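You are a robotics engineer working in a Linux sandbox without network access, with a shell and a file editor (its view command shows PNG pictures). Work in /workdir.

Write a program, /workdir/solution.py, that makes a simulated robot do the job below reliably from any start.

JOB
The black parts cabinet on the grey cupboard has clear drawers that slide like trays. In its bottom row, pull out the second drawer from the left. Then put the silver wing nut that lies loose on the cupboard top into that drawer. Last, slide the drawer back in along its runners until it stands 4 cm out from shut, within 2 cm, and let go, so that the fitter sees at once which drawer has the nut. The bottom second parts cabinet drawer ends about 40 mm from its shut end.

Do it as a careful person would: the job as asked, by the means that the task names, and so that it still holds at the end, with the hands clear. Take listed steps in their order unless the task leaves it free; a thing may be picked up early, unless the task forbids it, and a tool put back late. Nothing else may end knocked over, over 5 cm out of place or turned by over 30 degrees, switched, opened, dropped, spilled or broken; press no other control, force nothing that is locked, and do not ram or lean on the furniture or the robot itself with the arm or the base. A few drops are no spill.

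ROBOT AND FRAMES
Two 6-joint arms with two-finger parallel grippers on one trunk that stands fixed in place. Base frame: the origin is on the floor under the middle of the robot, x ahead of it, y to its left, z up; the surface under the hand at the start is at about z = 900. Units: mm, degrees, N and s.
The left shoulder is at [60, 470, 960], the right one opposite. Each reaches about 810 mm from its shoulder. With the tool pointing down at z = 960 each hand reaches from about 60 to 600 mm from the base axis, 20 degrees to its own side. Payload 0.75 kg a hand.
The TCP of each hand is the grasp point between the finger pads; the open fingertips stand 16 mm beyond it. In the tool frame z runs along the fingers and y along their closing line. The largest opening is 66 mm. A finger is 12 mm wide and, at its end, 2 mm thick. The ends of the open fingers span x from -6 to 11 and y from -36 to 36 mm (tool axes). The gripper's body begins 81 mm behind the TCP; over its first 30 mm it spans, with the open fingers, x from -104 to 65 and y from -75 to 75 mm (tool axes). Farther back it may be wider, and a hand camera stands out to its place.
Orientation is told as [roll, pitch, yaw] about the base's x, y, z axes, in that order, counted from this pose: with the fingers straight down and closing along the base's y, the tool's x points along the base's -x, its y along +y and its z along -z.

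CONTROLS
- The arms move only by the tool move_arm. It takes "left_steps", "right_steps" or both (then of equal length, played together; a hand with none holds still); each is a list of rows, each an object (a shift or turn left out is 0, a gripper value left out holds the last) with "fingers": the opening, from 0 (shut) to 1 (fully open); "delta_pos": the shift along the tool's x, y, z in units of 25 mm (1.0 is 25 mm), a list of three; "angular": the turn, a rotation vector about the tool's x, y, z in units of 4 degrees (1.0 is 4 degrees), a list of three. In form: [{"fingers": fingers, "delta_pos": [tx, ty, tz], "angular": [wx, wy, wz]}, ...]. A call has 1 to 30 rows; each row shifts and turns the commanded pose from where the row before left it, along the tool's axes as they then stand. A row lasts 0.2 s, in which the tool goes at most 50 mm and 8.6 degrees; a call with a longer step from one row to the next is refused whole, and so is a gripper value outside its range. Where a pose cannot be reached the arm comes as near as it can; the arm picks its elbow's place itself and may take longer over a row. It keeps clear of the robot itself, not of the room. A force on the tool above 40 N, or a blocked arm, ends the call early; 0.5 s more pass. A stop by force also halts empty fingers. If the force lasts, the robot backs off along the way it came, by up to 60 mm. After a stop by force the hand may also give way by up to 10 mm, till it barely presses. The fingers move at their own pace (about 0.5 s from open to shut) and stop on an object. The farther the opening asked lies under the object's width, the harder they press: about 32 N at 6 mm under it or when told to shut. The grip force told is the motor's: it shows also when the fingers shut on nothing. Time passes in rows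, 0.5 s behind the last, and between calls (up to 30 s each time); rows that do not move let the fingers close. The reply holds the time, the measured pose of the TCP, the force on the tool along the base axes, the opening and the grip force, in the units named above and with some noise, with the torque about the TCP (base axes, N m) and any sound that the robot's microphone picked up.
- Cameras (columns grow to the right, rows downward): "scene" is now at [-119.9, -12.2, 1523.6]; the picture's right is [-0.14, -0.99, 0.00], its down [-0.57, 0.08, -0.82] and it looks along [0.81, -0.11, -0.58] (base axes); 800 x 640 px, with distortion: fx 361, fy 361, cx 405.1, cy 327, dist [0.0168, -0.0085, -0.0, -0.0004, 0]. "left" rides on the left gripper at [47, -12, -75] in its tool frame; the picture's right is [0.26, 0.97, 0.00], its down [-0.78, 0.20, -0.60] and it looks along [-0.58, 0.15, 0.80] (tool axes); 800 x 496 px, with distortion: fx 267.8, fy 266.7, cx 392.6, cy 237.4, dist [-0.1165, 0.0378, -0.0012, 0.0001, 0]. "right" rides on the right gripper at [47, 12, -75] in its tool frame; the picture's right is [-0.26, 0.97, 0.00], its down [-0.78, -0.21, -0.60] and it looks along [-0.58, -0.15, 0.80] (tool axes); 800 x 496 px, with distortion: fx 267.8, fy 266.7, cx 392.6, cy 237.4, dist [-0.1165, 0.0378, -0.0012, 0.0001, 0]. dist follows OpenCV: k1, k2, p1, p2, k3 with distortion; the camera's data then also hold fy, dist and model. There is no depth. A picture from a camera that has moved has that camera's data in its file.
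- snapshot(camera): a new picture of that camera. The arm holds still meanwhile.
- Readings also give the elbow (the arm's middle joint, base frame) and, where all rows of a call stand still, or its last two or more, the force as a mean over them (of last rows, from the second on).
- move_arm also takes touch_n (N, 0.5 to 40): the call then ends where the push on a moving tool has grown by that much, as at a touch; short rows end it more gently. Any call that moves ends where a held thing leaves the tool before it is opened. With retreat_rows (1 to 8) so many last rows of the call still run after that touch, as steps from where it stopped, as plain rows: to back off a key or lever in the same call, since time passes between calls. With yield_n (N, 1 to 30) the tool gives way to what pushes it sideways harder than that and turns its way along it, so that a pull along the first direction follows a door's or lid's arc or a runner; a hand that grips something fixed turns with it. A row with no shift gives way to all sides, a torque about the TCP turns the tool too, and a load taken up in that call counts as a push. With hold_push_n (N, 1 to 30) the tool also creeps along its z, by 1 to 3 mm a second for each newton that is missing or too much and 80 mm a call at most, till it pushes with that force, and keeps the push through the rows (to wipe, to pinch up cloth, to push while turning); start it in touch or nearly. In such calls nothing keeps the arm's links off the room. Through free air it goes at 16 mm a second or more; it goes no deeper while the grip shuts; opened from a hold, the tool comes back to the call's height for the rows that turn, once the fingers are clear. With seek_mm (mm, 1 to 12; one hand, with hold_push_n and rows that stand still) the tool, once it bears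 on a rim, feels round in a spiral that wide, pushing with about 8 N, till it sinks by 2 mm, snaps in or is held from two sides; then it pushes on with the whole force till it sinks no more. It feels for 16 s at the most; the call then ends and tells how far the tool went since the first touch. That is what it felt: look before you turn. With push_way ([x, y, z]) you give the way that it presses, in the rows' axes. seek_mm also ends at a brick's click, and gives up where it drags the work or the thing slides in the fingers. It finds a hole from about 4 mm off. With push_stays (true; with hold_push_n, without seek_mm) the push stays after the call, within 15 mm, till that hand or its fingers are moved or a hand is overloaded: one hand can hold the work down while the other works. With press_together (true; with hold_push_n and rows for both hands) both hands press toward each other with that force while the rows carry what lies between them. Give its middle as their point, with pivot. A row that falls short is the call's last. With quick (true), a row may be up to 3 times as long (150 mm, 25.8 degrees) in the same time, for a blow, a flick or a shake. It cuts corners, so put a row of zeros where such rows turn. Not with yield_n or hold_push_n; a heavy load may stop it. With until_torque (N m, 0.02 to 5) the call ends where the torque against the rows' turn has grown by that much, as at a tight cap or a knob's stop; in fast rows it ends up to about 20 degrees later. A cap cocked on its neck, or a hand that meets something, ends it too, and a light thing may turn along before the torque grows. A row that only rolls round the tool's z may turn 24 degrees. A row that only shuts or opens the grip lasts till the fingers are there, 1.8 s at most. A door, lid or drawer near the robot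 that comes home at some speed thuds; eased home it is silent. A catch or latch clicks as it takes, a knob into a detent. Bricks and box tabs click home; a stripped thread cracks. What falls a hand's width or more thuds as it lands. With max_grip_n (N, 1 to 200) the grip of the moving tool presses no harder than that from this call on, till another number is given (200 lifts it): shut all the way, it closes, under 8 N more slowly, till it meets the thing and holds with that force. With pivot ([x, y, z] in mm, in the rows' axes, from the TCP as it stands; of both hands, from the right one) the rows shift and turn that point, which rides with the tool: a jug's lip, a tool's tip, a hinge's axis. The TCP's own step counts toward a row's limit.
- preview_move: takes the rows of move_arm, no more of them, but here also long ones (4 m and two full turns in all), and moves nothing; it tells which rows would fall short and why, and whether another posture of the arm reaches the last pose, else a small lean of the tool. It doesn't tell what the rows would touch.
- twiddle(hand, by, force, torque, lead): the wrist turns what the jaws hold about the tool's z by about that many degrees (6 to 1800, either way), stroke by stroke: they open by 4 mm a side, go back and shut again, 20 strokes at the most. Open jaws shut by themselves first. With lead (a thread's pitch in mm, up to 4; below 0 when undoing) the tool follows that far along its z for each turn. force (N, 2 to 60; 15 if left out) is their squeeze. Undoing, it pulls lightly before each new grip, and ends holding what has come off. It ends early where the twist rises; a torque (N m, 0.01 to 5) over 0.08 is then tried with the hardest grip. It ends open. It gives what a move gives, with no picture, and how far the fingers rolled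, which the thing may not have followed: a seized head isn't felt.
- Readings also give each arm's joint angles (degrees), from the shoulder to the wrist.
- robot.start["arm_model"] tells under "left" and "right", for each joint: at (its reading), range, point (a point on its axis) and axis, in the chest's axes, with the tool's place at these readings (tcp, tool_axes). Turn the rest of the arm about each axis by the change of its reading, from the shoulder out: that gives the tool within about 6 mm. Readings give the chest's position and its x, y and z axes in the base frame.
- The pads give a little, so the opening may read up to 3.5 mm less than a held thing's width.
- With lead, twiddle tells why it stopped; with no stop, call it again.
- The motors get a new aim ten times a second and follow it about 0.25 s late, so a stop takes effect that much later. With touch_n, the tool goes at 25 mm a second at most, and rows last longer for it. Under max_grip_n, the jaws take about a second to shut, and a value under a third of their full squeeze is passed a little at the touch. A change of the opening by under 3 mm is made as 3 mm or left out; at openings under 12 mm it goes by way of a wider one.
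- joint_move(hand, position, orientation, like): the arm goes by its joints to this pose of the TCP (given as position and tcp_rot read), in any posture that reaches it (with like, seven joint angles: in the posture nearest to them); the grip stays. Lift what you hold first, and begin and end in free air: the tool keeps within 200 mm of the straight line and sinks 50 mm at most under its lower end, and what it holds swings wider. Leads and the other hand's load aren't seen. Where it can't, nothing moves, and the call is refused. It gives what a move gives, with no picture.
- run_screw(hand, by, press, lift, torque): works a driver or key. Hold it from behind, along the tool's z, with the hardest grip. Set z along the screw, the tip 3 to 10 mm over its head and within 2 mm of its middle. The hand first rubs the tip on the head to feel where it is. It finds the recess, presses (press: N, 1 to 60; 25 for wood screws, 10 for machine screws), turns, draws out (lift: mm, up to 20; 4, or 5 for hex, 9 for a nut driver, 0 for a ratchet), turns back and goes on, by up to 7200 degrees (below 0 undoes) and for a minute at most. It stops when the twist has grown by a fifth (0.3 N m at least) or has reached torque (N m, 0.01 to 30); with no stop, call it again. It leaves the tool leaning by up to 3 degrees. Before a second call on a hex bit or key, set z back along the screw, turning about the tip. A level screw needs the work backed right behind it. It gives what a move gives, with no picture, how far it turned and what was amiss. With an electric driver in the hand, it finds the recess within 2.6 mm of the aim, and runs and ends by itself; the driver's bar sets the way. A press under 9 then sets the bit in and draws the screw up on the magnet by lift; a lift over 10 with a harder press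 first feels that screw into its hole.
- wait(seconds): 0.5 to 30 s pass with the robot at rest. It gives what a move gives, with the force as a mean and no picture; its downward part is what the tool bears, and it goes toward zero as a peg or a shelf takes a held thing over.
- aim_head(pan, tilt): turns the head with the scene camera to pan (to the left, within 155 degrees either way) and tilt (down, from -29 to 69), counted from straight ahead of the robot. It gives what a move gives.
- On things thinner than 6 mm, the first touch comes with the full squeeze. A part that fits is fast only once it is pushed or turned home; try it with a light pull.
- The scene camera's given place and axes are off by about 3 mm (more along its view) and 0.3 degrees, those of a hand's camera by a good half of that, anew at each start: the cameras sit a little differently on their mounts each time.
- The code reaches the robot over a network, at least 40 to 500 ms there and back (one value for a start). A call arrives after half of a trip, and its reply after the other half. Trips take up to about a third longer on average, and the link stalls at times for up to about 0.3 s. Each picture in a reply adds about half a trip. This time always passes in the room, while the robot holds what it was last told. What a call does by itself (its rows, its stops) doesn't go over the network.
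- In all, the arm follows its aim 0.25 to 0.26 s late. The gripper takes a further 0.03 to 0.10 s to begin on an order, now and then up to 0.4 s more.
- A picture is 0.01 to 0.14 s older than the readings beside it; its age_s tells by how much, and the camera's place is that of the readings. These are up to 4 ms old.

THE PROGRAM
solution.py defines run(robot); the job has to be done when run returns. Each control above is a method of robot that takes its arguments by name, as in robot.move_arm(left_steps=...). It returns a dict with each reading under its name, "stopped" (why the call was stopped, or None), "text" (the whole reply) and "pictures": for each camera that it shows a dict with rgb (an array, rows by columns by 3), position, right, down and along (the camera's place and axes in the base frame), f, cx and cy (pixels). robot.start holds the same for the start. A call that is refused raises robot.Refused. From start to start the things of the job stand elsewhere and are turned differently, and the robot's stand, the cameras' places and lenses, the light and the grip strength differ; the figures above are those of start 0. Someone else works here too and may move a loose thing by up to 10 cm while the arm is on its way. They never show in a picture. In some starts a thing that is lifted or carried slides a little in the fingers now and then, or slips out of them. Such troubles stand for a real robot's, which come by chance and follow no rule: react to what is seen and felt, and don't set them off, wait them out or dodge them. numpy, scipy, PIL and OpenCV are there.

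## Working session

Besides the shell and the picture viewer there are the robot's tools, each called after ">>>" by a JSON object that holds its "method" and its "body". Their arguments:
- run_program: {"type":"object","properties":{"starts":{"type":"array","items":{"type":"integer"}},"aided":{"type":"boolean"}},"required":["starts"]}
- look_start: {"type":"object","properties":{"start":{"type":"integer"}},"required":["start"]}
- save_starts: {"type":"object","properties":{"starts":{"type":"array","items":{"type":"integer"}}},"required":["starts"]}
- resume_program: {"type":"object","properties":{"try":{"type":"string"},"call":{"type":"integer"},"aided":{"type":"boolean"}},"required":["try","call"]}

Start 0 reads:
time: 0.0
left_position: [302.5, 185.4, 1155.3]
left_tcp_rot: [0.5, 0.4, 0.0]
left_ft_force: [0.1, -0.1, -0.9]
left_torque: [0.03, 0.0, 0.01]
left_finger_gap: 66.0
left_grasp_force: 0.1
left_joint angles: [49.6, 6.9, 0.0, 62.8, 0.0, 111.1, 49.5]
left_elbow: [121.9, 398.0, 1251.3]
right_position: [280.3, -76.0, 1155.2]
right_tcp_rot: [-0.6, 0.3, 0.1]
right_ft_force: [-1.3, 0.0, -0.3]
right_torque: [-0.01, 0.0, 0.02]
right_finger_gap: 66.0
right_grasp_force: 0.1
right_joint angles: [60.8, 30.9, 0.0, 25.1, 0.0, 124.7, 60.7]
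right_elbow: [160.0, -290.9, 1187.2]
chest position: [-0.0, -0.1, 959.9]
chest axes: [[1.0, 0.0, 0.0], [0.0, 1.0, 0.0], [0.0, 0.0, 1.0]]
head pan, tilt: [-8.0, 35.2]
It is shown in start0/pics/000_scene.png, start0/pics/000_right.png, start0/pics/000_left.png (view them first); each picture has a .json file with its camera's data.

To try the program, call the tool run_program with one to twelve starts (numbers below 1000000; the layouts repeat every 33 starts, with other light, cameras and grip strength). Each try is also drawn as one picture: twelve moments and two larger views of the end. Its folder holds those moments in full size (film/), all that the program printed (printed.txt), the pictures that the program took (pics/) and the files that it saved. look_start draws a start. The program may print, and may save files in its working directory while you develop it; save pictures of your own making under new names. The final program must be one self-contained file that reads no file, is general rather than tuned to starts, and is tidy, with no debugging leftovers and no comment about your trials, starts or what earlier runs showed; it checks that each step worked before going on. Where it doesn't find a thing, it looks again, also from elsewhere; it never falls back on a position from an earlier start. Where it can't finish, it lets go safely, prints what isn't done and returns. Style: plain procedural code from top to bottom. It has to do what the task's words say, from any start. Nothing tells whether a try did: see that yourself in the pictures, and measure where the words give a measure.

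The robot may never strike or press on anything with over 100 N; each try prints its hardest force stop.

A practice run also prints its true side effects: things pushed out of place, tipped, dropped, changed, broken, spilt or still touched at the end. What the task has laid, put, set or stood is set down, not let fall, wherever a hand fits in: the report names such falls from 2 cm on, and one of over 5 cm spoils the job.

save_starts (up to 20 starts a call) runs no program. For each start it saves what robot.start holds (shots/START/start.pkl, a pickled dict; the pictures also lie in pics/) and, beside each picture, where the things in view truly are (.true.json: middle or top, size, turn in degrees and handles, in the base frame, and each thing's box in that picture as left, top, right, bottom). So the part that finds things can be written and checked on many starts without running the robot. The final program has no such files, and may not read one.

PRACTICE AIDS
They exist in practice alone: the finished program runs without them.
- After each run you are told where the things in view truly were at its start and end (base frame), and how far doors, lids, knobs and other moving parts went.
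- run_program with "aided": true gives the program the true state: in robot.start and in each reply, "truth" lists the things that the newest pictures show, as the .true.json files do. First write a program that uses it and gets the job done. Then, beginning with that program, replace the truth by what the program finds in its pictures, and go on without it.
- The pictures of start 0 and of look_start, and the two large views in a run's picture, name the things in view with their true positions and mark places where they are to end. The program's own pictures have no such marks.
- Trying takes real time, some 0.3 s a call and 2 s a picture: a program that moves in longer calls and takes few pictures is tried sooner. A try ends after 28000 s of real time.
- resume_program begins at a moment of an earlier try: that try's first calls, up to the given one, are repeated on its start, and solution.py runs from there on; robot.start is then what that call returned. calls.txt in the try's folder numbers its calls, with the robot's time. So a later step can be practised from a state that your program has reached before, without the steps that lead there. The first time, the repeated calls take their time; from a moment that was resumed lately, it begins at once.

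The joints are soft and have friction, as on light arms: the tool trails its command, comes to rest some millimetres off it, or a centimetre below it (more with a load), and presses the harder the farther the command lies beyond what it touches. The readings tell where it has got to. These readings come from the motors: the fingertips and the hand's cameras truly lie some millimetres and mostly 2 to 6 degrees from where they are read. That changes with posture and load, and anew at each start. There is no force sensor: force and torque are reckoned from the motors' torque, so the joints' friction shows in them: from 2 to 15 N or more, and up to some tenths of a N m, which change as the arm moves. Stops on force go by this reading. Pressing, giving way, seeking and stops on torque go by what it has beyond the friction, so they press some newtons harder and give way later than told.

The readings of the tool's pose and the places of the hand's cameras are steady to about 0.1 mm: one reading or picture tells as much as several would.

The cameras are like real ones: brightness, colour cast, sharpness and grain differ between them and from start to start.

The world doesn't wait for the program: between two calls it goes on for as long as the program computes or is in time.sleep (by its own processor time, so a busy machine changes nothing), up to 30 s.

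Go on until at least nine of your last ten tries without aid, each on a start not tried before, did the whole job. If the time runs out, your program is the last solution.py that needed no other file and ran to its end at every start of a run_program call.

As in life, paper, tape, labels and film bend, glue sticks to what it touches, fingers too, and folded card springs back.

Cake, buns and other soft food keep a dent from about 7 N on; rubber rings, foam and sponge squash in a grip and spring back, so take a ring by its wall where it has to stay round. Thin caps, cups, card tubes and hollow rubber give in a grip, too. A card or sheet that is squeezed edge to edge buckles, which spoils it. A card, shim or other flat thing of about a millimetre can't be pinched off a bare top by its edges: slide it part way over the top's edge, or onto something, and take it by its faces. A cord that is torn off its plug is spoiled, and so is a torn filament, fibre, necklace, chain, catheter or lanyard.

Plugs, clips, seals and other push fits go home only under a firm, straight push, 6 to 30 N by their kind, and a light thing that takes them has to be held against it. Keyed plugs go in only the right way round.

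```bash
cd /workdir; ls -laR . | head -50; cat start0/pics/*.json; nproc; free -g; python3 -c "import cv2, scipy, numpy; print(cv2.__version__, scipy.__version__, numpy.__version__)"
```

```text
.:
total 16
drwxr-xr-x  4 agent agent 4096 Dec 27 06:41 .
drwxr-xr-x 22 root  root  4096 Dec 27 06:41 ..
drwxr-xr-x  2 agent agent 4096 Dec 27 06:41 pics
drwxr-xr-x  3 agent agent 4096 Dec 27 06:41 start0

./pics:
total 8
drwxr-xr-x 2 agent agent 4096 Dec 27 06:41 .
drwxr-xr-x 4 agent agent 4096 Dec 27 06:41 ..

./start0:
total 12
drwxr-xr-x 3 agent agent 4096 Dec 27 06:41 .
drwxr-xr-x 4 agent agent 4096 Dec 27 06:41 ..
drwxr-xr-x 2 agent agent 4096 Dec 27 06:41 pics

./start0/pics:
total 1692
drwxr-xr-x 2 agent agent   4096 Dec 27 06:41 .
drwxr-xr-x 3 agent agent   4096 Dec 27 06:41 ..
-rw-r--r-- 1 agent agent    273 Jan  1  1970 000_left.json
-rw-r--r-- 1 agent agent 466313 Jan  1  1970 000_left.png
-rw-r--r-- 1 agent agent    277 Jan  1  1970 000_right.json
-rw-r--r-- 1 agent agent 566181 Jan  1  1970 000_right.png
-rw-r--r-- 1 agent agent    272 Jan  1  1970 000_scene.json
-rw-r--r-- 1 agent agent 673391 Jan  1  1970 000_scene.png
{"position": [256.2, 172.4, 1231.1], "right": [-0.2543, 0.967, 0.0115], "down": [0.7797, 0.198, 0.5941], "along": [0.5723, 0.1601, -0.8043], "f": 267.8, "cx": 392.6, "cy": 237.4, "fy": 266.7, "dist": [-0.1165, 0.0378, -0.0012, 0.0001, 0], "model": "radial", "age_s": 0.029}{"position": [233.1, -63.0, 1231.3], "right": [0.2553, 0.9668, -0.0096], "down": [0.7781, -0.1996, 0.5956], "along": [0.5738, -0.1595, -0.8033], "f": 267.8, "cx": 392.6, "cy": 237.4, "fy": 266.7, "dist": [-0.1165, 0.0378, -0.0012, 0.0001, 0], "model": "radial", "age_s": 0.046}{"position": [-119.9, -12.2, 1523.6], "right": [-0.1389, -0.9903, 0.0], "down": [-0.5704, 0.08, -0.8175],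 "along": [0.8095, -0.1135, -0.576], "f": 361.0, "cx": 405.1, "cy": 327.0, "fy": 361.0, "dist": [0.0168, -0.0085, -0.0, -0.0004, 0], "model": "radial", "age_s": 0.051}2
               total        used        free      shared  buff/cache   available
Mem:               3           0           3           0           0           3
Swap:              0           0           0
4.12.0 1.16.1 2.3.5
```

View /workdir/start0/pics/000_scene.png

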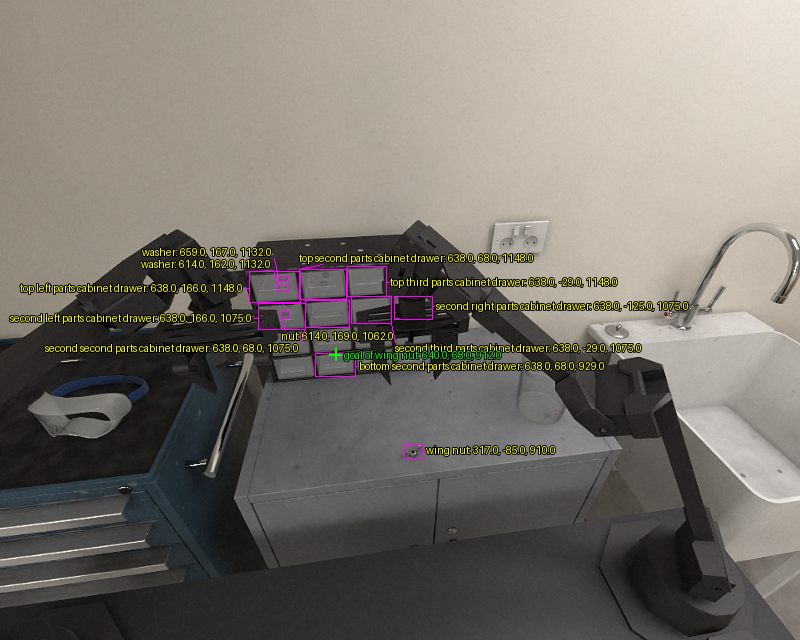

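View /workdir/start0/pics/000_right.png

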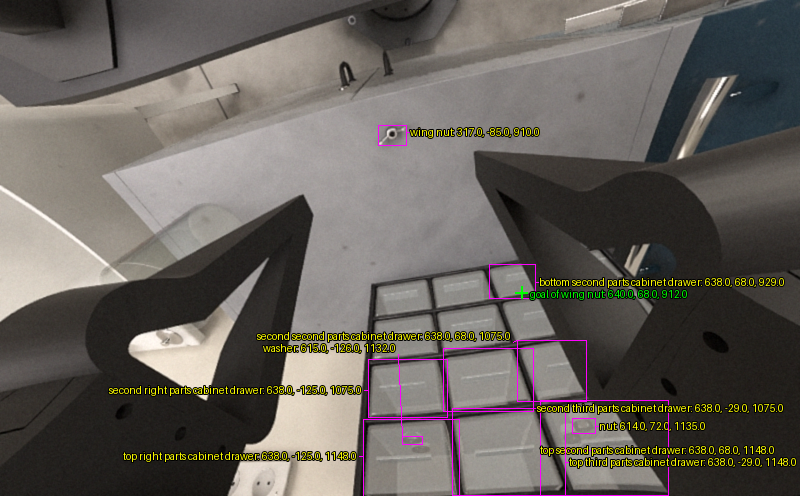

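View /workdir/start0/pics/000_left.png

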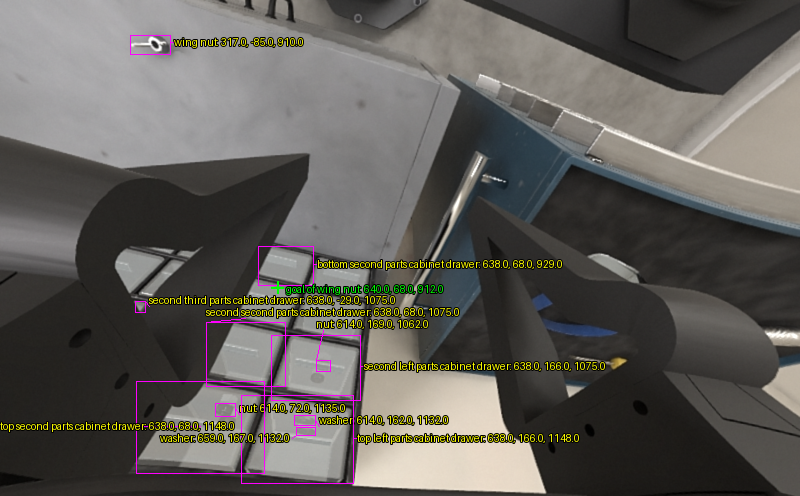

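>>> {"method": "save_starts", "body": {"starts": [0,1,2,3,4,5,6,7,8,9,10,11,12,13,14,15,16,17,18,19]}}

```text
shots/0: start.pkl, pics/000_scene.true.json, pics/000_right.true.json, pics/000_left.true.json
shots/1: start.pkl, pics/000_scene.true.json, pics/000_right.true.json, pics/000_left.true.json
shots/2: start.pkl, pics/000_scene.true.json, pics/000_right.true.json, pics/000_left.true.json
shots/3: start.pkl, pics/000_scene.true.json, pics/000_right.true.json, pics/000_left.true.json
shots/4: start.pkl, pics/000_scene.true.json, pics/000_right.true.json, pics/000_left.true.json
shots/5: start.pkl, pics/000_scene.true.json, pics/000_right.true.json, pics/000_left.true.json
shots/6: start.pkl, pics/000_scene.true.json, pics/000_right.true.json, pics/000_left.true.json
shots/7: start.pkl, pics/000_scene.true.json, pics/000_right.true.json, pics/000_left.true.json
shots/8: start.pkl, pics/000_scene.true.json, pics/000_right.true.json, pics/000_left.true.json
shots/9: start.pkl, pics/000_scene.true.json, pics/000_right.true.json, pics/000_left.true.json
shots/10: start.pkl, pics/000_scene.true.json, pics/000_right.true.json, pics/000_left.true.json
shots/11: start.pkl, pics/000_scene.true.json, pics/000_right.true.json, pics/000_left.true.json
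shots/12: start.pkl, pics/000_scene.true.json, pics/000_right.true.json, pics/000_left.true.json
shots/13: start.pkl, pics/000_scene.true.json, pics/000_right.true.json, pics/000_left.true.json
shots/14: start.pkl, pics/000_scene.true.json, pics/000_right.true.json, pics/000_left.true.json
shots/15: start.pkl, pics/000_scene.true.json, pics/000_right.true.json, pics/000_left.true.json
shots/16: start.pkl, pics/000_scene.true.json, pics/000_right.true.json, pics/000_left.true.json
shots/17: start.pkl, pics/000_scene.true.json, pics/000_right.true.json, pics/000_left.true.json
shots/18: start.pkl, pics/000_scene.true.json, pics/000_right.true.json, pics/000_left.true.json
shots/19: start.pkl, pics/000_scene.true.json, pics/000_right.true.json, pics/000_left.true.json
```

>>> {"method": "look_start", "body": {"start": 1}}

```text
time: 0.0
left_position: [297.8, 192.5, 1155.6]
left_tcp_rot: [0.5, 0.4, -0.1]
left_ft_force: [-1.0, 0.6, -0.1]
left_torque: [-0.03, -0.04, 0.0]
left_finger_gap: 65.9
left_grasp_force: 0.0
left_joint angles: [49.4, 5.0, 0.0, 65.1, 0.0, 110.5, 49.3]
left_elbow: [116.1, 405.0, 1253.9]
right_position: [300.5, -470.1, 1158.4]
right_tcp_rot: [0.1, 0.4, 0.1]
right_ft_force: [-0.8, 0.0, 0.2]
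right_torque: [0.0, 0.0, -0.01]
right_finger_gap: 65.9
right_grasp_force: 0.0
right_joint angles: [0.0, -19.3, 0.0, 90.7, 0.1, 108.9, -0.2]
right_elbow: [17.1, -469.9, 1263.1]
chest position: [-0.0, -0.1, 960.2]
chest axes: [[1.0, 0.0, 0.0], [0.0, 1.0, 0.0], [0.0, 0.0, 1.0]]
head pan, tilt: [-1.1, 47.1]
pictures: runs/002_start1/pics/000_scene.png, runs/002_start1/pics/000_right.png, runs/002_start1/pics/000_left.png
```

>>> {"method": "save_starts", "body": {"starts": [20,21,22,23,24,25,26,27,28,29,30,31,32,33,34,35,36,37,38,39]}}

```text
shots/20: start.pkl, pics/000_scene.true.json, pics/000_right.true.json, pics/000_left.true.json
shots/21: start.pkl, pics/000_scene.true.json, pics/000_right.true.json, pics/000_left.true.json
shots/22: start.pkl, pics/000_scene.true.json, pics/000_right.true.json, pics/000_left.true.json
shots/23: start.pkl, pics/000_scene.true.json, pics/000_right.true.json, pics/000_left.true.json
shots/24: start.pkl, pics/000_scene.true.json, pics/000_right.true.json, pics/000_left.true.json
shots/25: start.pkl, pics/000_scene.true.json, pics/000_right.true.json, pics/000_left.true.json
shots/26: start.pkl, pics/000_scene.true.json, pics/000_right.true.json, pics/000_left.true.json
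shots/27: start.pkl, pics/000_scene.true.json, pics/000_right.true.json, pics/000_left.true.json
shots/28: start.pkl, pics/000_scene.true.json, pics/000_right.true.json, pics/000_left.true.json
shots/29: start.pkl, pics/000_scene.true.json, pics/000_right.true.json, pics/000_left.true.json
shots/30: start.pkl, pics/000_scene.true.json, pics/000_right.true.json, pics/000_left.true.json
shots/31: start.pkl, pics/000_scene.true.json, pics/000_right.true.json, pics/000_left.true.json
shots/32: start.pkl, pics/000_scene.true.json, pics/000_right.true.json, pics/000_left.true.json
shots/33: start.pkl, pics/000_scene.true.json, pics/000_right.true.json, pics/000_left.true.json
shots/34: start.pkl, pics/000_scene.true.json, pics/000_right.true.json, pics/000_left.true.json
shots/35: start.pkl, pics/000_scene.true.json, pics/000_right.true.json, pics/000_left.true.json
shots/36: start.pkl, pics/000_scene.true.json, pics/000_right.true.json, pics/000_left.true.json
shots/37: start.pkl, pics/000_scene.true.json, pics/000_right.true.json, pics/000_left.true.json
shots/38: start.pkl, pics/000_scene.true.json, pics/000_right.true.json, pics/000_left.true.json
shots/39: start.pkl, pics/000_scene.true.json, pics/000_right.true.json, pics/000_left.true.json
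```

```bash
cd /workdir; ls -la shots/0 shots/0/pics; cat shots/0/pics/000_scene.true.json; echo; python3 -c "
import pickle
s=pickle.load(open('shots/0/start.pkl','rb'))
for k,v in s.items():
    if k=='pictures':
        for c,p in v.items():
            print(c,{a:(b if a!='rgb' else b.shape) for a,b in p.items()})
    else: print(k,repr(v))
"
```

```text
shots/0:
total 3844
drwxr-xr-x  3 agent agent    4096 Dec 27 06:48 .
drwxr-xr-x 42 agent agent    4096 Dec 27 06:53 ..
drwxr-xr-x  2 agent agent    4096 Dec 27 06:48 pics
-rw-r--r--  1 agent agent 3921794 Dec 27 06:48 start.pkl

shots/0/pics:
total 1712
drwxr-xr-x 2 agent agent   4096 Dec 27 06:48 .
drwxr-xr-x 3 agent agent   4096 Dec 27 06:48 ..
-rw-r--r-- 1 agent agent    273 Jan  1  1970 000_left.json
-rw-r--r-- 1 agent agent 457855 Jan  1  1970 000_left.png
-rw-r--r-- 1 agent agent   3090 Jan  1  1970 000_left.true.json
-rw-r--r-- 1 agent agent    277 Jan  1  1970 000_right.json
-rw-r--r-- 1 agent agent 573117 Jan  1  1970 000_right.png
-rw-r--r-- 1 agent agent   3063 Jan  1  1970 000_right.true.json
-rw-r--r-- 1 agent agent    272 Jan  1  1970 000_scene.json
-rw-r--r-- 1 agent agent 687654 Jan  1  1970 000_scene.png
-rw-r--r-- 1 agent agent   3121 Jan  1  1970 000_scene.true.json
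{"time_s": 0.0, "things": [{"name": "bottom second parts cabinet drawer", "centre": [638.0, 68.0, 929.0], "handles": [[555.0, 68.0, 944.0]], "moves": "slides", "axis": [-1.0, 0.0, 0.0], "now": 0.0, "shut_open": [0.0, 125.0], "box": [315, 353, 355, 376]}, {"name": "wing nut", "centre": [317.0, -85.0, 910.0], "size": [38.0, 12.0, 19.0], "yaw": -71.0, "tilt": 0, "foot_top_z": [900.0, 919.0], "box": [404, 444, 422, 458]}, {"name": "bottom second parts cabinet drawer inside", "top": [640.0, 68.0, 912.0], "size": [83.0, 145.0], "yaw": -90.0}, {"name": "washer", "centre": [614.0, 162.0, 1132.0], "size": [24.0, 24.0, 3.0], "yaw": -76.0, "tilt": 0, "foot_top_z": [1131.0, 1133.0], "box": [277, 285, 288, 291]}, {"name": "nut", "centre": [614.0, 169.0, 1062.0], "size": [19.0, 16.0, 8.0], "yaw": -57.0, "tilt": 0, "foot_top_z": [1058.0, 1066.0], "box": [281, 311, 289, 318]}, {"name": "nut", "centre": [614.0, 72.0, 1135.0], "size": [19.0, 16.0, 8.0], "yaw": -74.0, "tilt": 0, "foot_top_z": [1131.0, 1139.0]}, {"name": "washer", "centre": [615.0, -126.0, 1132.0], "size": [24.0, 24.0, 3.0], "yaw": -70.0, "tilt": 0, "foot_top_z": [1131.0, 1133.0]}, {"name": "top left parts cabinet drawer", "centre": [638.0, 166.0, 1148.0], "handles": [[555.0, 166.0, 1163.0]], "moves": "slides", "axis": [-1.0, 0.0, 0.0], "now": 0.0, "shut_open": [0.0, 125.0], "box": [249, 271, 300, 302]}, {"name": "second left parts cabinet drawer", "centre": [638.0, 166.0, 1075.0], "handles": [[555.0, 166.0, 1090.0]], "moves": "slides", "axis": [-1.0, 0.0, 0.0], "now": 0.0, "shut_open": [0.0, 125.0], "box": [258, 303, 305, 329]}, {"name": "top second parts cabinet drawer", "centre": [638.0, 68.0, 1148.0], "handles": [[555.0, 68.0, 1163.0]], "moves": "slides", "axis": [-1.0, 0.0, 0.0], "now": 0.0, "shut_open": [0.0, 125.0],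 "box": [299, 269, 346, 299]}, {"name": "top third parts cabinet drawer", "centre": [638.0, -29.0, 1148.0], "handles": [[555.0, -29.0, 1163.0]], "moves": "slides", "axis": [-1.0, 0.0, 0.0], "now": 0.0, "shut_open": [0.0, 125.0], "box": [347, 266, 386, 296]}, {"name": "top right parts cabinet drawer", "centre": [638.0, -125.0, 1148.0], "handles": [[555.0, -126.0, 1163.0]], "moves": "slides", "axis": [-1.0, 0.0, 0.0], "now": 0.0, "shut_open": [0.0, 125.0]}, {"name": "washer", "centre": [659.0, 167.0, 1132.0], "size": [24.0, 24.0, 3.0], "yaw": -64.0, "tilt": 0, "foot_top_z": [1131.0, 1133.0], "box": [278, 276, 288, 281]}, {"name": "second second parts cabinet drawer", "centre": [638.0, 68.0, 1075.0], "handles": [[555.0, 68.0, 1090.0]], "moves": "slides", "axis": [-1.0, 0.0, 0.0], "now": 0.0, "shut_open": [0.0, 125.0], "box": [305, 300, 349, 327]}, {"name": "second third parts cabinet drawer", "centre": [638.0, -29.0, 1075.0], "handles": [[555.0, -29.0, 1090.0]], "moves": "slides", "axis": [-1.0, 0.0, 0.0], "now": 0.0, "shut_open": [0.0, 125.0], "box": [351, 296, 391, 323]}, {"name": "second right parts cabinet drawer", "centre": [638.0, -125.0, 1075.0], "handles": [[555.0, -126.0, 1090.0]], "moves": "slides", "axis": [-1.0, 0.0, 0.0], "now": 0.0, "shut_open": [0.0, 125.0], "box": [394, 296, 432, 319]}]}
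stopped None
text 'time: 0.0\nleft_position: [302.5, 185.4, 1155.3]\nleft_tcp_rot: [0.5, 0.4, 0.0]\nleft_ft_force: [0.1, -0.1, -0.9]\nleft_torque: [0.03, 0.0, 0.01]\nleft_finger_gap: 66.0\nleft_grasp_force: 0.1\nleft_joint angles: [49.6, 6.9, 0.0, 62.8, 0.0, 111.1, 49.5]\nleft_elbow: [121.9, 398.0, 1251.3]\nright_position: [280.3, -76.0, 1155.2]\nright_tcp_rot: [-0.6, 0.3, 0.1]\nright_ft_force: [-1.3, 0.0, -0.3]\nright_torque: [-0.01, 0.0, 0.02]\nright_finger_gap: 66.0\nright_grasp_force: 0.1\nright_joint angles: [60.8, 30.9, 0.0, 25.1, 0.0, 124.7, 60.7]\nright_elbow: [160.0, -290.9, 1187.2]\nchest position: [-0.0, -0.1, 959.9]\nchest axes: [[1.0, 0.0, 0.0], [0.0, 1.0, 0.0], [0.0, 0.0, 1.0]]\nhead pan, tilt: [-8.0, 35.2]'
time 0.0
left_position [302.5, 185.4, 1155.3]
left_tcp_rot [0.5, 0.4, 0.0]
left_ft_force [0.1, -0.1, -0.9]
left_torque [0.03, 0.0, 0.01]
left_finger_gap 66.0
left_grasp_force 0.1
left_joint angles [49.6, 6.9, 0.0, 62.8, 0.0, 111.1, 49.5]
left_elbow [121.9, 398.0, 1251.3]
right_position [280.3, -76.0, 1155.2]
right_tcp_rot [-0.6, 0.3, 0.1]
right_ft_force [-1.3, 0.0, -0.3]
right_torque [-0.01, 0.0, 0.02]
right_finger_gap 66.0
right_grasp_force 0.1
right_joint angles [60.8, 30.9, 0.0, 25.1, 0.0, 124.7, 60.7]
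right_elbow [160.0, -290.9, 1187.2]
chest position [-0.0, -0.1, 959.9]
chest axes [[1.0, 0.0, 0.0], [0.0, 1.0, 0.0], [0.0, 0.0, 1.0]]
head pan, tilt [-8.0, 35.2]
scene {'position': array([-119.9,  -12.2, 1523.6]), 'right': array([-0.1389, -0.9903,  0.    ]), 'down': array([-0.5704,  0.08  , -0.8175]), 'along': array([ 0.8095, -0.1135, -0.576 ]), 'f': 361.0, 'cx': 405.1, 'cy': 327.0, 'fy': 361.0, 'dist': array([ 0.0168, -0.0085, -0.    , -0.0004,  0.    ]), 'model': 'radial', 'age_s': 0.051, 'rgb': (640, 800, 3)}
right {'position': array([ 233.1,  -63. , 1231.3]), 'right': array([ 0.2553,  0.9668, -0.0096]), 'down': array([ 0.7781, -0.1996,  0.5956]), 'along': array([ 0.5738, -0.1595, -0.8033]), 'f': 267.8, 'cx': 392.6, 'cy': 237.4, 'fy': 266.7, 'dist': array([-1.165e-01,  3.780e-02, -1.200e-03,  1.000e-04,  0.000e+00]), 'model': 'radial', 'age_s': 0.046, 'rgb': (496, 800, 3)}
left {'position': array([ 256.2,  172.4, 1231.1]), 'right': array([-0.2543,  0.967 ,  0.0115]), 'down': array([0.7797, 0.198 , 0.5941]), 'along': array([ 0.5723,  0.1601, -0.8043]), 'f': 267.8, 'cx': 392.6, 'cy': 237.4, 'fy': 266.7, 'dist': array([-1.165e-01,  3.780e-02, -1.200e-03,  1.000e-04,  0.000e+00]), 'model': 'radial', 'age_s': 0.029, 'rgb': (496, 800, 3)}
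arm_model {'left': {'at': [49.59, 6.85, 0.0, 62.78, -0.01, 111.05, 49.5], 'range': [[-175.0, 175.0], [-104.0, 70.0], [0.0, 0.0], [2.0, 178.0], [-175.0, 175.0], [-105.0, 126.0], [-175.0, 175.0]], 'point': [[60.0, 470.0, -48.0], [60.0, 470.0, 0.0], [60.0, 470.0, 0.0], [121.5, 397.7, 290.7], [243.1, 255.0, 360.3], [303.9, 183.6, 395.1], [303.1, 184.5, 290.4]], 'axis': [[0.0, 0.0, -1.0], [0.7614, 0.6483, 0.0], [0.0, 0.0, 0.0], [0.7614, 0.6483, 0.0], [-0.6077, 0.7138, -0.348], [0.7614, 0.6483, 0.0001], [0.0077, -0.0092, 0.9999]], 'slides': [False, False, False, False, False, False, False], 'tcp': [302.4, 185.4, 195.4], 'tool_axes': [[-1.0, 0.0008, 0.0069], [0.0008, 1.0, 0.0092], [-0.0069, 0.0092, -0.9999]]}, 'right': {'at': [60.78, 30.86, 0.0, 25.07, 0.0, 124.71, 60.65], 'range': [[-175.0, 175.0], [-104.0, 70.0], [0.0, 0.0], [2.0, 178.0], [-175.0, 175.0], [-105.0, 126.0], [-175.0, 175.0]], 'point': [[60.0, -470.0, -48.1], [60.0, -470.0, 0.0], [60.0, -470.0, 0.0], [160.1, -291.1, 227.0], [240.9, -146.5, 339.0], [281.4, -74.1, 395.0], [280.8, -75.2, 290.3]], 'axis': [[0.0, 0.0, 1.0], [-0.8728, 0.4881, 0.0], [0.0, 0.0, 0.0], [-0.8728, 0.4881, 0.0], [0.4043, 0.723, 0.5601], [-0.8728, 0.4881, -0.0001], [-0.0055, -0.0099, -0.9999]], 'slides': [False, False, False, False, False, False, False], 'tcp': [280.4, -76.1, 195.3], 'tool_axes': [[-1.0, -0.0015, 0.0047], [-0.0015, 1.0, -0.0099], [-0.0047, -0.0099, -0.9999]]}}
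```

View /workdir/runs/002_start1/pics/000_scene.png

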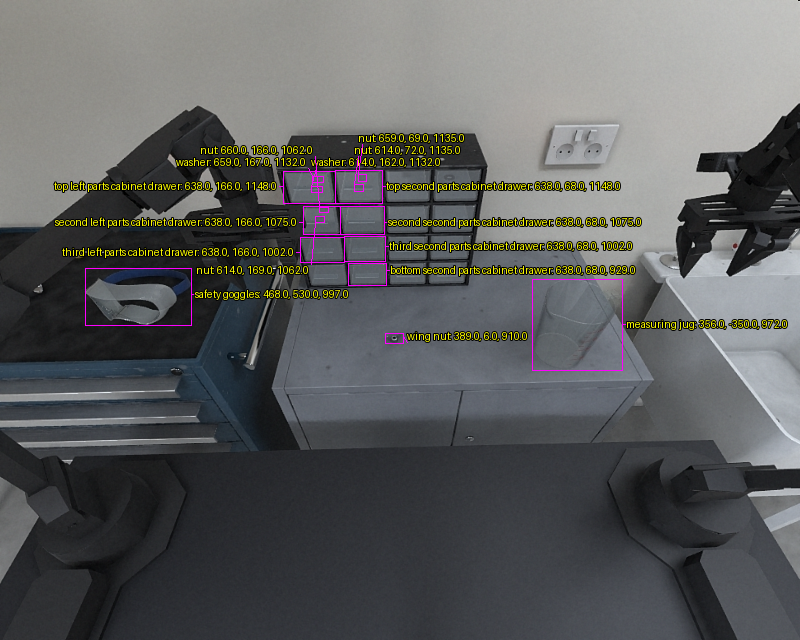

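```bash
cd /workdir; cat > tab.py <<'E'
import pickle, json, glob
for s in range(40):
    st=pickle.load(open(f'shots/{s}/start.pkl','rb'))
    T={}
    for c in ['scene','left','right']:
        for t in json.load(open(f'shots/{s}/pics/000_{c}.true.json'))['things']:
            T.setdefault(t['name'],t)
    d=T.get('bottom second parts cabinet drawer',{}); n=T.get('wing nut',{})
    oth={k:v.get('centre') for k,v in T.items() if 'drawer' not in k and k not in('nut','washer','wing nut')}
    print(s,'H',d.get('handles'),d.get('axis'),d.get('now'),'nut',n.get('centre'),n.get('yaw'),n.get('tilt'),n.get('size'),'L',st['left_position'],'R',st['right_position'],st['head pan, tilt'],st['pictures']['scene']['position'],oth)
E
python3 tab.py
python3 -c "
from PIL import Image
for k in range(3):
    W=Image.new('RGB',(4*500,3*400))
    for i in range(12):
        s=k*12+i
        W.paste(Image.open(f'shots/{s}/pics/000_scene.png').resize((500,400)),((i%4)*500,(i//4)*400))
    W.save(f'pics/m{k}.png')
"
```

```text
0 H [[555.0, 68.0, 944.0]] [-1.0, 0.0, 0.0] 0.0 nut [317.0, -85.0, 910.0] -71.0 0 [38.0, 12.0, 19.0] L [302.5, 185.4, 1155.3] R [280.3, -76.0, 1155.2] [-8.0, 35.2] [-119.9  -12.2 1523.6] {}
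1 H [[555.0, 68.0, 944.0]] [-1.0, 0.0, 0.0] 0.0 nut [389.0, 6.0, 910.0] 107.0 0 [38.0, 12.0, 19.0] L [297.8, 192.5, 1155.6] R [300.5, -470.1, 1158.4] [-1.1, 47.1] [-127.4   -1.6 1506.1] {'measuring jug': [356.0, -350.0, 972.0], 'safety goggles': [468.0, 530.0, 997.0]}
2 H [[555.0, 68.0, 944.0]] [-1.0, 0.0, 0.0] 0.0 nut [347.0, -79.0, 910.0] -163.0 0 [38.0, 12.0, 19.0] L [262.3, 123.8, 1155.5] R [274.9, -92.2, 1154.8] [19.6, 37.7] [-125.5   29.  1519.8] {'measuring jug': [346.0, -350.0, 972.0]}
3 H [[555.0, 18.0, 944.0]] [-1.0, 0.0, 0.0] 0.0 nut [409.0, -130.0, 910.0] 155.0 0 [38.0, 12.0, 19.0] L [265.7, 116.3, 1155.3] R [269.7, -108.0, 1155.6] [-8.7, 49.4] [-130.3  -11.7 1503. ] {}
4 H [[605.0, 169.0, 944.0]] [-1.0, 0.0, 0.0] 0.0 nut [380.0, 97.0, 910.0] 144.0 0 [38.0, 12.0, 19.0] L [294.0, 198.4, 1155.3] R [300.5, -470.2, 1158.7] [29.3, 41.3] [-133.7   41.2 1514.5] {'measuring jug': [534.0, -250.0, 972.0]}
5 H [[555.0, -81.0, 944.0]] [-1.0, 0.0, 0.0] 0.0 nut [459.0, -145.0, 910.0] 62.0 0 [38.0, 12.0, 19.0] L [300.6, 469.9, 1157.9] R [291.0, -202.5, 1156.2] [3.9, 37.3] [-120.4    5.9 1520.3] {'safety goggles': [468.0, 380.0, 997.0], 'torch': [468.0, 700.0, 982.0]}
6 H [[555.0, 19.0, 944.0]] [-1.0, 0.0, 0.0] 0.0 nut [440.0, -3.0, 910.0] 115.0 0 [38.0, 12.0, 19.0] L [271.9, 102.0, 1155.1] R [275.7, -90.9, 1155.7] [-7.9, 36.2] [-120.4  -12.  1522. ] {}
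7 H [[605.0, 68.0, 944.0]] [-1.0, 0.0, 0.0] 0.0 nut [509.0, -87.0, 910.0] -168.0 0 [38.0, 12.0, 19.0] L [244.4, 666.1, 1146.2] R [269.1, -108.4, 1155.3] [-12.7, 36.8] [-122.1  -19.1 1521.2] {'safety goggles': [518.0, 530.0, 997.0], 'torch': [518.0, 850.0, 982.0], 'measuring jug': [544.0, -350.0, 972.0]}
8 H [[555.0, 19.0, 944.0]] [-1.0, 0.0, 0.0] 0.0 nut [410.0, -85.0, 910.0] 56.0 0 [38.0, 12.0, 19.0] L [262.8, 123.3, 1155.5] R [273.7, -95.8, 1155.2] [-7.6, 36.3] [-120.5  -11.5 1521.9] {}
9 H [[555.0, 18.0, 944.0]] [-1.0, 0.0, 0.0] 0.0 nut [442.0, -56.0, 910.0] 122.0 0 [38.0, 12.0, 19.0] L [274.4, 95.9, 1155.2] R [261.4, -126.1, 1155.6] [10.8, 37.8] [-122.1   16.2 1519.6] {}
10 H [[555.0, -32.0, 944.0]] [-1.0, 0.0, 0.0] 0.0 nut [466.0, -135.0, 910.0] -120.0 0 [38.0, 12.0, 19.0] L [300.5, 470.3, 1158.3] R [295.5, -195.6, 1156.4] [-3.0, 31.3] [-117.3   -4.8 1529.6] {'safety goggles': [468.0, 430.0, 997.0], 'measuring jug': [403.0, -399.0, 972.0], 'torch': [468.0, 750.0, 982.0]}
11 H [[555.0, 118.0, 944.0]] [-1.0, 0.0, 0.0] 0.0 nut [360.0, 94.0, 910.0] -19.0 0 [38.0, 12.0, 19.0] L [271.1, 228.2, 1156.2] R [300.3, -469.5, 1157.9] [9.7, 41.4] [-124.2   14.1 1514.2] {'measuring jug': [403.0, -336.0, 972.0]}
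12 H [[555.0, 18.0, 944.0]] [-1.0, 0.0, 0.0] 0.0 nut [332.0, -76.0, 910.0] -55.0 0 [38.0, 12.0, 19.0] L [277.2, 87.7, 1155.3] R [263.2, -121.3, 1155.2] [11.1, 52.7] [-134.    14.4 1498.6] {'measuring jug': [403.0, -435.0, 972.0]}
13 H [[555.0, 19.0, 944.0]] [-1.0, 0.0, 0.0] 0.0 nut [412.0, -118.0, 910.0] 44.0 0 [38.0, 12.0, 19.0] L [273.8, 95.5, 1155.0] R [260.6, -126.8, 1156.2] [7.1, 40.2] [-122.7   10.5 1516. ] {'measuring jug': [403.0, -367.0, 972.0]}
14 H [[555.0, 18.0, 944.0]] [-1.0, 0.0, 0.0] 0.0 nut [359.0, -84.0, 910.0] 158.0 0 [38.0, 12.0, 19.0] L [273.4, 97.7, 1154.8] R [261.9, -124.2, 1155.8] [-22.0, 43.3] [-130.3  -30.9 1511.5] {}
15 H [[555.0, 68.0, 944.0]] [-1.0, 0.0, 0.0] 0.0 nut [394.0, 6.0, 910.0] 100.0 0 [38.0, 12.0, 19.0] L [291.5, 202.1, 1156.1] R [276.3, -88.7, 1155.1] [15.4, 33.8] [-121.5   23.5 1525.8] {'measuring jug': [469.0, -350.0, 972.0]}
16 H [[555.0, 18.0, 944.0]] [-1.0, 0.0, 0.0] 0.0 nut [411.0, -156.0, 910.0] 113.0 0 [38.0, 12.0, 19.0] L [263.7, 646.8, 1147.9] R [260.7, -126.9, 1155.9] [-7.5, 36.7] [-120.7  -11.3 1521.3] {'safety goggles': [468.0, 480.0, 997.0], 'torch': [468.0, 800.0, 982.0], 'measuring jug': [341.0, -400.0, 972.0]}
17 H [[705.0, 169.0, 944.0]] [-1.0, 0.0, 0.0] 0.0 nut [500.0, 50.0, 910.0] -117.0 0 [38.0, 12.0, 19.0] L [300.6, 188.0, 1156.3] R [300.6, -470.5, 1158.4] [15.4, 40.8] [-125.6   22.4 1515.1] {'measuring jug': [594.0, -250.0, 972.0]}
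18 H [[605.0, 68.0, 944.0]] [-1.0, 0.0, 0.0] 0.0 nut [419.0, -29.0, 910.0] 142.0 0 [38.0, 12.0, 19.0] L [267.9, 112.1, 1155.3] R [273.7, -96.5, 1154.6] [12.1, 45.2] [-127.6   17.  1508.8] {'measuring jug': [555.0, -350.0, 972.0]}
19 H [[605.0, 68.0, 944.0]] [-1.0, 0.0, 0.0] 0.0 nut [448.0, -9.0, 910.0] 90.0 0 [38.0, 12.0, 19.0] L [261.0, 126.6, 1155.1] R [300.6, -470.2, 1158.1] [20.2, 35.4] [-124.5   30.3 1523.3] {'measuring jug': [418.0, -350.0, 972.0]}
20 H [[555.0, -382.0, 944.0]] [-1.0, 0.0, 0.0] 0.0 nut [373.0, -485.0, 910.0] 160.0 0 [38.0, 12.0, 19.0] L [300.6, 470.2, 1158.0] R [316.2, -436.7, 1157.1] [-44.5, 29.7] [-142.4  -63.5 1532.2] {'torch': [468.0, 400.0, 982.0]}
21 H [[605.0, 68.0, 944.0]] [-1.0, 0.0, 0.0] 0.0 nut [501.0, -106.0, 910.0] -16.0 0 [38.0, 12.0, 19.0] L [260.0, 130.2, 1155.4] R [263.2, -120.6, 1155.4] [-9.7, 38.1] [-122.   -14.5 1519.1] {'measuring jug': [453.0, -275.0, 972.0]}
22 H [[555.0, 68.0, 944.0]] [-1.0, 0.0, 0.0] 0.0 nut [323.0, -103.0, 910.0] 52.0 0 [38.0, 12.0, 19.0] L [263.0, 123.3, 1155.6] R [278.9, -80.8, 1155.1] [-16.5, 36.6] [-123.5  -24.8 1521.4] {'measuring jug': [472.0, -350.0, 972.0]}
23 H [[605.0, 68.0, 944.0]] [-1.0, 0.0, 0.0] 0.0 nut [369.0, -20.0, 910.0] -64.0 0 [38.0, 12.0, 19.0] L [255.4, 137.4, 1155.5] R [300.4, -470.2, 1158.0] [-13.6, 52.9] [-134.9  -17.5 1498.4] {'measuring jug': [453.0, -312.0, 972.0]}
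24 H [[555.0, 19.0, 944.0]] [-1.0, 0.0, 0.0] 0.0 nut [419.0, -40.0, 910.0] 107.0 0 [38.0, 12.0, 19.0] L [274.6, 94.5, 1154.9] R [257.2, -134.0, 1155.6] [6.1, 53.1] [-133.3    7.9 1498.1] {}
25 H [[555.0, 68.0, 944.0]] [-1.0, 0.0, 0.0] 0.0 nut [366.0, 24.0, 910.0] -15.0 0 [38.0, 12.0, 19.0] L [263.2, 122.7, 1155.1] R [280.6, -76.7, 1154.6] [0.5, 50.8] [-1.3070e+02  8.0000e-01  1.5011e+03] {'measuring jug': [346.0, -350.0, 972.0]}
26 H [[555.0, 68.0, 944.0]] [-1.0, 0.0, 0.0] 0.0 nut [385.0, -44.0, 910.0] -49.0 0 [38.0, 12.0, 19.0] L [267.5, 112.3, 1155.1] R [275.9, -91.2, 1155.3] [-6.1, 43.9] [-125.3   -8.7 1510.6] {}
27 H [[555.0, -32.0, 944.0]] [-1.0, 0.0, 0.0] 0.0 nut [475.0, -117.0, 910.0] 131.0 0 [38.0, 12.0, 19.0] L [268.3, 111.7, 1155.2] R [296.1, -194.8, 1156.4] [-12.3, 38.6] [-123.1  -18.3 1518.4] {'measuring jug': [403.0, -413.0, 972.0]}
28 H [[555.0, -82.0, 944.0]] [-1.0, 0.0, 0.0] 0.0 nut [408.0, -115.0, 910.0] 93.0 0 [38.0, 12.0, 19.0] L [300.6, 469.7, 1158.5] R [290.1, -203.5, 1156.3] [4.2, 36.6] [-120.1    6.4 1521.4] {'safety goggles': [468.0, 380.0, 997.0], 'torch': [468.0, 700.0, 982.0]}
29 H [[605.0, 68.0, 944.0]] [-1.0, 0.0, 0.0] 0.0 nut [421.0, -74.0, 910.0] -118.0 0 [38.0, 12.0, 19.0] L [310.0, 172.1, 1155.6] R [300.4, -469.9, 1158.1] [-11.7, 42.3] [-125.4  -16.9 1512.9] {'measuring jug': [527.0, -350.0, 972.0]}
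30 H [[555.0, -81.0, 944.0]] [-1.0, 0.0, 0.0] 0.0 nut [464.0, -175.0, 910.0] 174.0 0 [38.0, 12.0, 19.0] L [279.1, 79.7, 1155.0] R [278.8, -217.6, 1156.5] [5.4, 45.7] [-126.6    7.5 1508. ] {'safety goggles': [468.0, 380.0, 997.0]}
31 H [[555.0, 18.0, 944.0]] [-1.0, 0.0, 0.0] 0.0 nut [365.0, -128.0, 910.0] 24.0 0 [38.0, 12.0, 19.0] L [261.8, 648.4, 1150.9] R [263.0, -123.1, 1155.4] [6.4, 38.9] [-121.8    9.6 1518. ] {'safety goggles': [468.0, 480.0, 997.0], 'torch': [468.0, 800.0, 982.0], 'measuring jug': [463.0, -400.0, 972.0]}
32 H [[555.0, 18.0, 944.0]] [-1.0, 0.0, 0.0] 0.0 nut [508.0, -98.0, 910.0] 118.0 0 [38.0, 12.0, 19.0] L [257.5, 134.1, 1155.3] R [269.0, -109.2, 1155.5] [-12.7, 37.1] [-122.2  -19.1 1520.7] {'measuring jug': [484.0, -400.0, 972.0]}
33 H [[555.0, 68.0, 944.0]] [-1.0, 0.0, 0.0] 0.0 nut [317.0, -85.0, 910.0] -71.0 0 [38.0, 12.0, 19.0] L [301.8, 186.2, 1155.5] R [300.4, -470.1, 1158.4] [-16.3, 38.5] [-124.4  -24.1 1518.5] {'measuring jug': [403.0, -398.0, 972.0]}
34 H [[555.0, 68.0, 944.0]] [-1.0, 0.0, 0.0] 0.0 nut [389.0, 6.0, 910.0] 107.0 0 [38.0, 12.0, 19.0] L [262.6, 124.2, 1155.4] R [271.5, -101.9, 1155.0] [-13.8, 36.0] [-122.   -20.9 1522.3] {'measuring jug': [356.0, -350.0, 972.0]}
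35 H [[555.0, 68.0, 944.0]] [-1.0, 0.0, 0.0] 0.0 nut [347.0, -79.0, 910.0] -163.0 0 [38.0, 12.0, 19.0] L [261.4, 126.1, 1178.1] R [268.2, -110.1, 1155.1] [-8.2, 46.2] [-127.6  -11.5 1507.3] {'measuring jug': [346.0, -350.0, 972.0]}
36 H [[555.0, 18.0, 944.0]] [-1.0, 0.0, 0.0] 0.0 nut [409.0, -130.0, 910.0] 155.0 0 [38.0, 12.0, 19.0] L [266.3, 115.4, 1155.0] R [272.8, -99.6, 1155.0] [9.7, 35.6] [-120.5   14.8 1522.9] {}
37 H [[605.0, 169.0, 944.0]] [-1.0, 0.0, 0.0] 0.0 nut [380.0, 97.0, 910.0] 144.0 0 [38.0, 12.0, 19.0] L [304.6, 287.3, 1156.0] R [300.5, -470.4, 1158.5] [30.3, 53.7] [-143.6   37.1 1497.3] {'measuring jug': [534.0, -250.0, 972.0], 'safety goggles': [518.0, 630.0, 997.0]}
38 H [[555.0, -81.0, 944.0]] [-1.0, 0.0, 0.0] 0.0 nut [459.0, -145.0, 910.0] 62.0 0 [38.0, 12.0, 19.0] L [300.4, 470.0, 1157.8] R [292.4, -200.7, 1156.0] [-10.9, 41.1] [-124.2  -15.9 1514.6] {'safety goggles': [468.0, 380.0, 997.0], 'torch': [468.0, 700.0, 982.0]}
39 H [[555.0, 18.0, 944.0]] [-1.0, 0.0, 0.0] 0.0 nut [440.0, -3.0, 910.0] 115.0 0 [38.0, 12.0, 19.0] L [272.1, 101.2, 1155.2] R [266.1, -115.1, 1155.9] [-15.0, 38.4] [-123.9  -22.3 1518.7] {}
```

View /workdir/pics/m0.png

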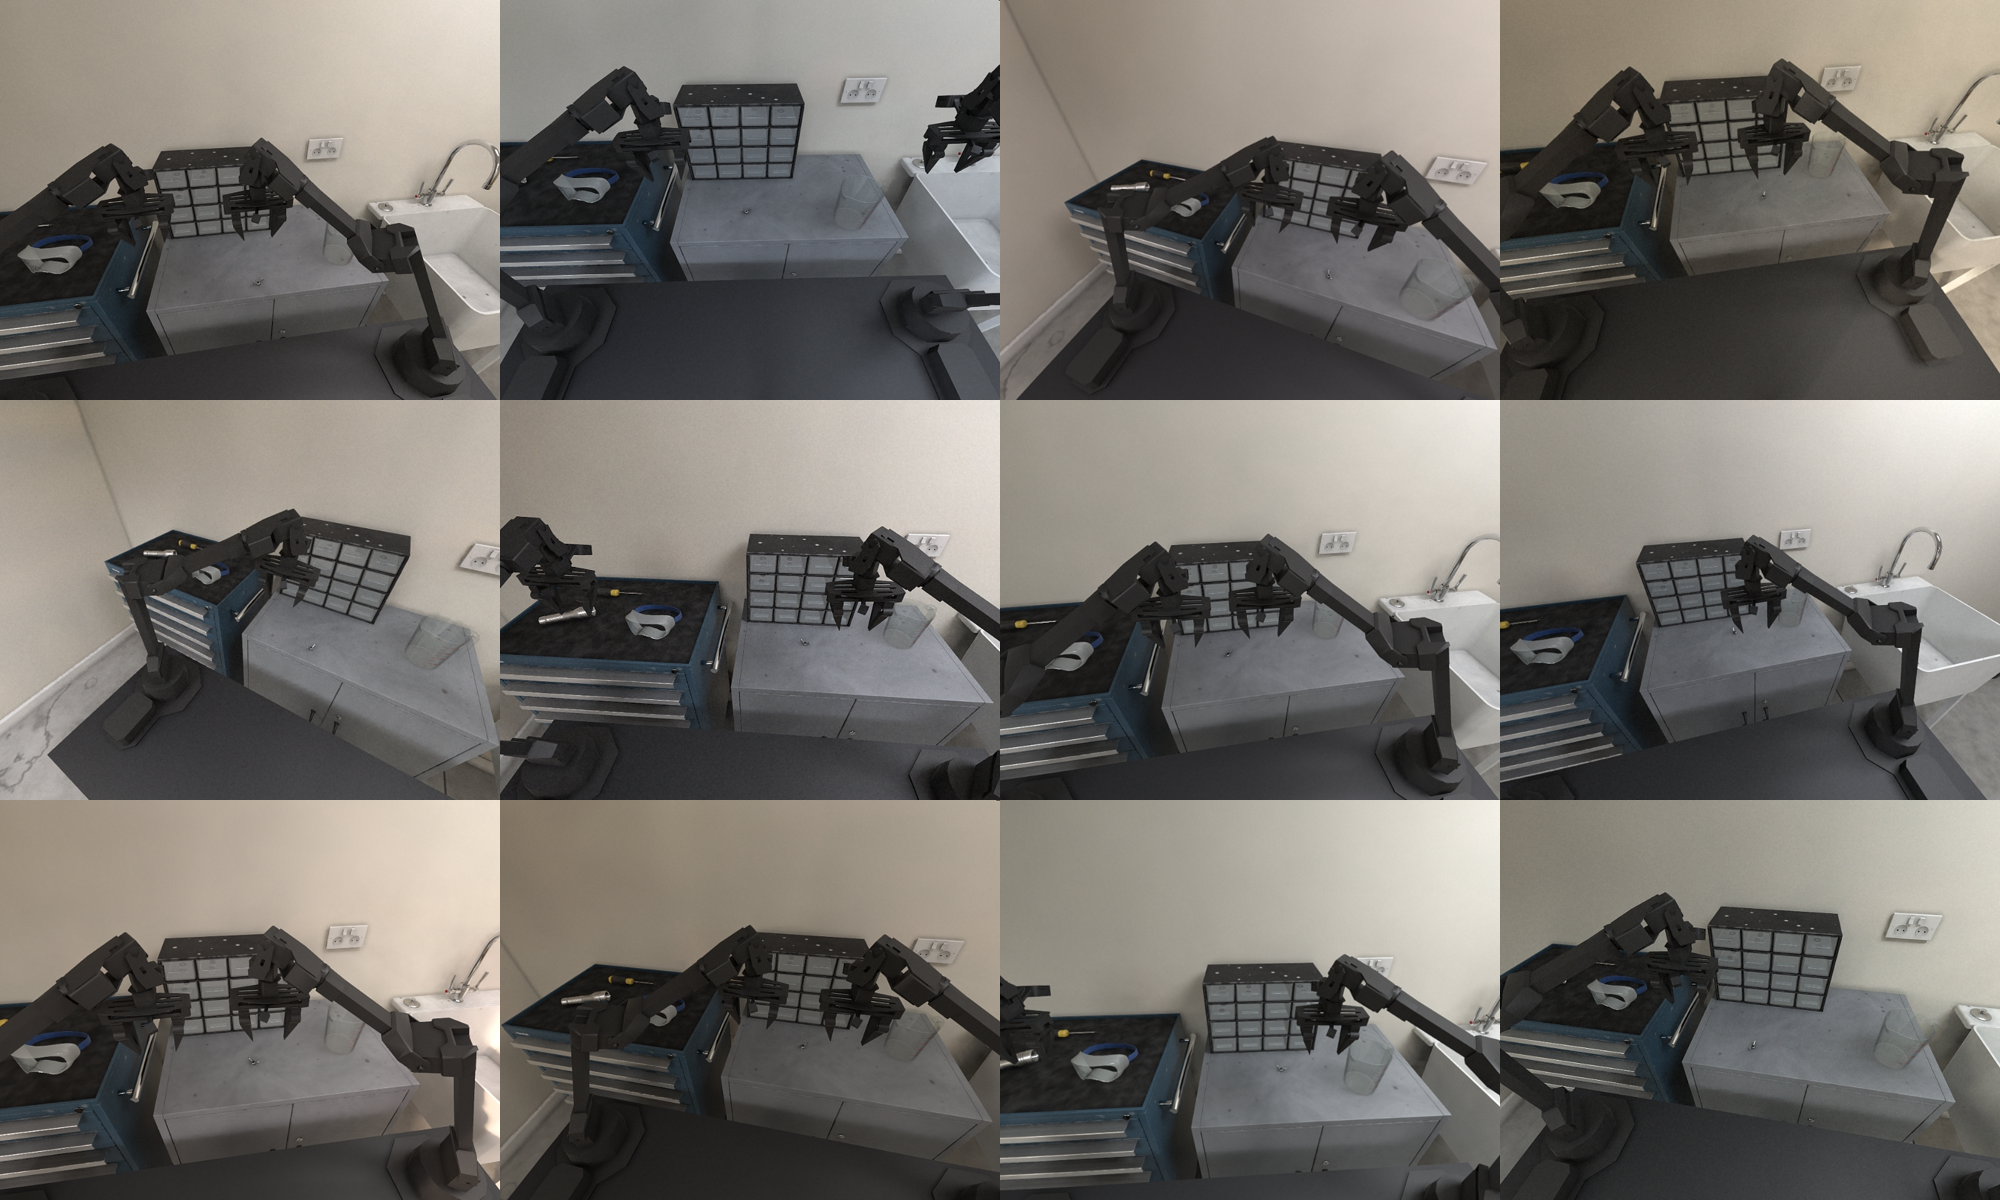

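```bash
cd /workdir; python3 -c "
from PIL import Image
W=Image.new('RGB',(1600,1400))
W.paste(Image.open('shots/1/pics/000_scene.png').crop((270,120,500,370)).resize((736,800),Image.LANCZOS),(0,0))
W.paste(Image.open('shots/0/pics/000_right.png').crop((340,240,680,496)).resize((850,640),Image.LANCZOS),(740,0))
W.paste(Image.open('shots/0/pics/000_right.png').crop((360,110,430,160)).resize((700,500),Image.LANCZOS),(0,820))
W.paste(Image.open('shots/6/pics/000_left.png'),(740,700))
W.save('pics/z.png')
"
```

```text
(no output)
```

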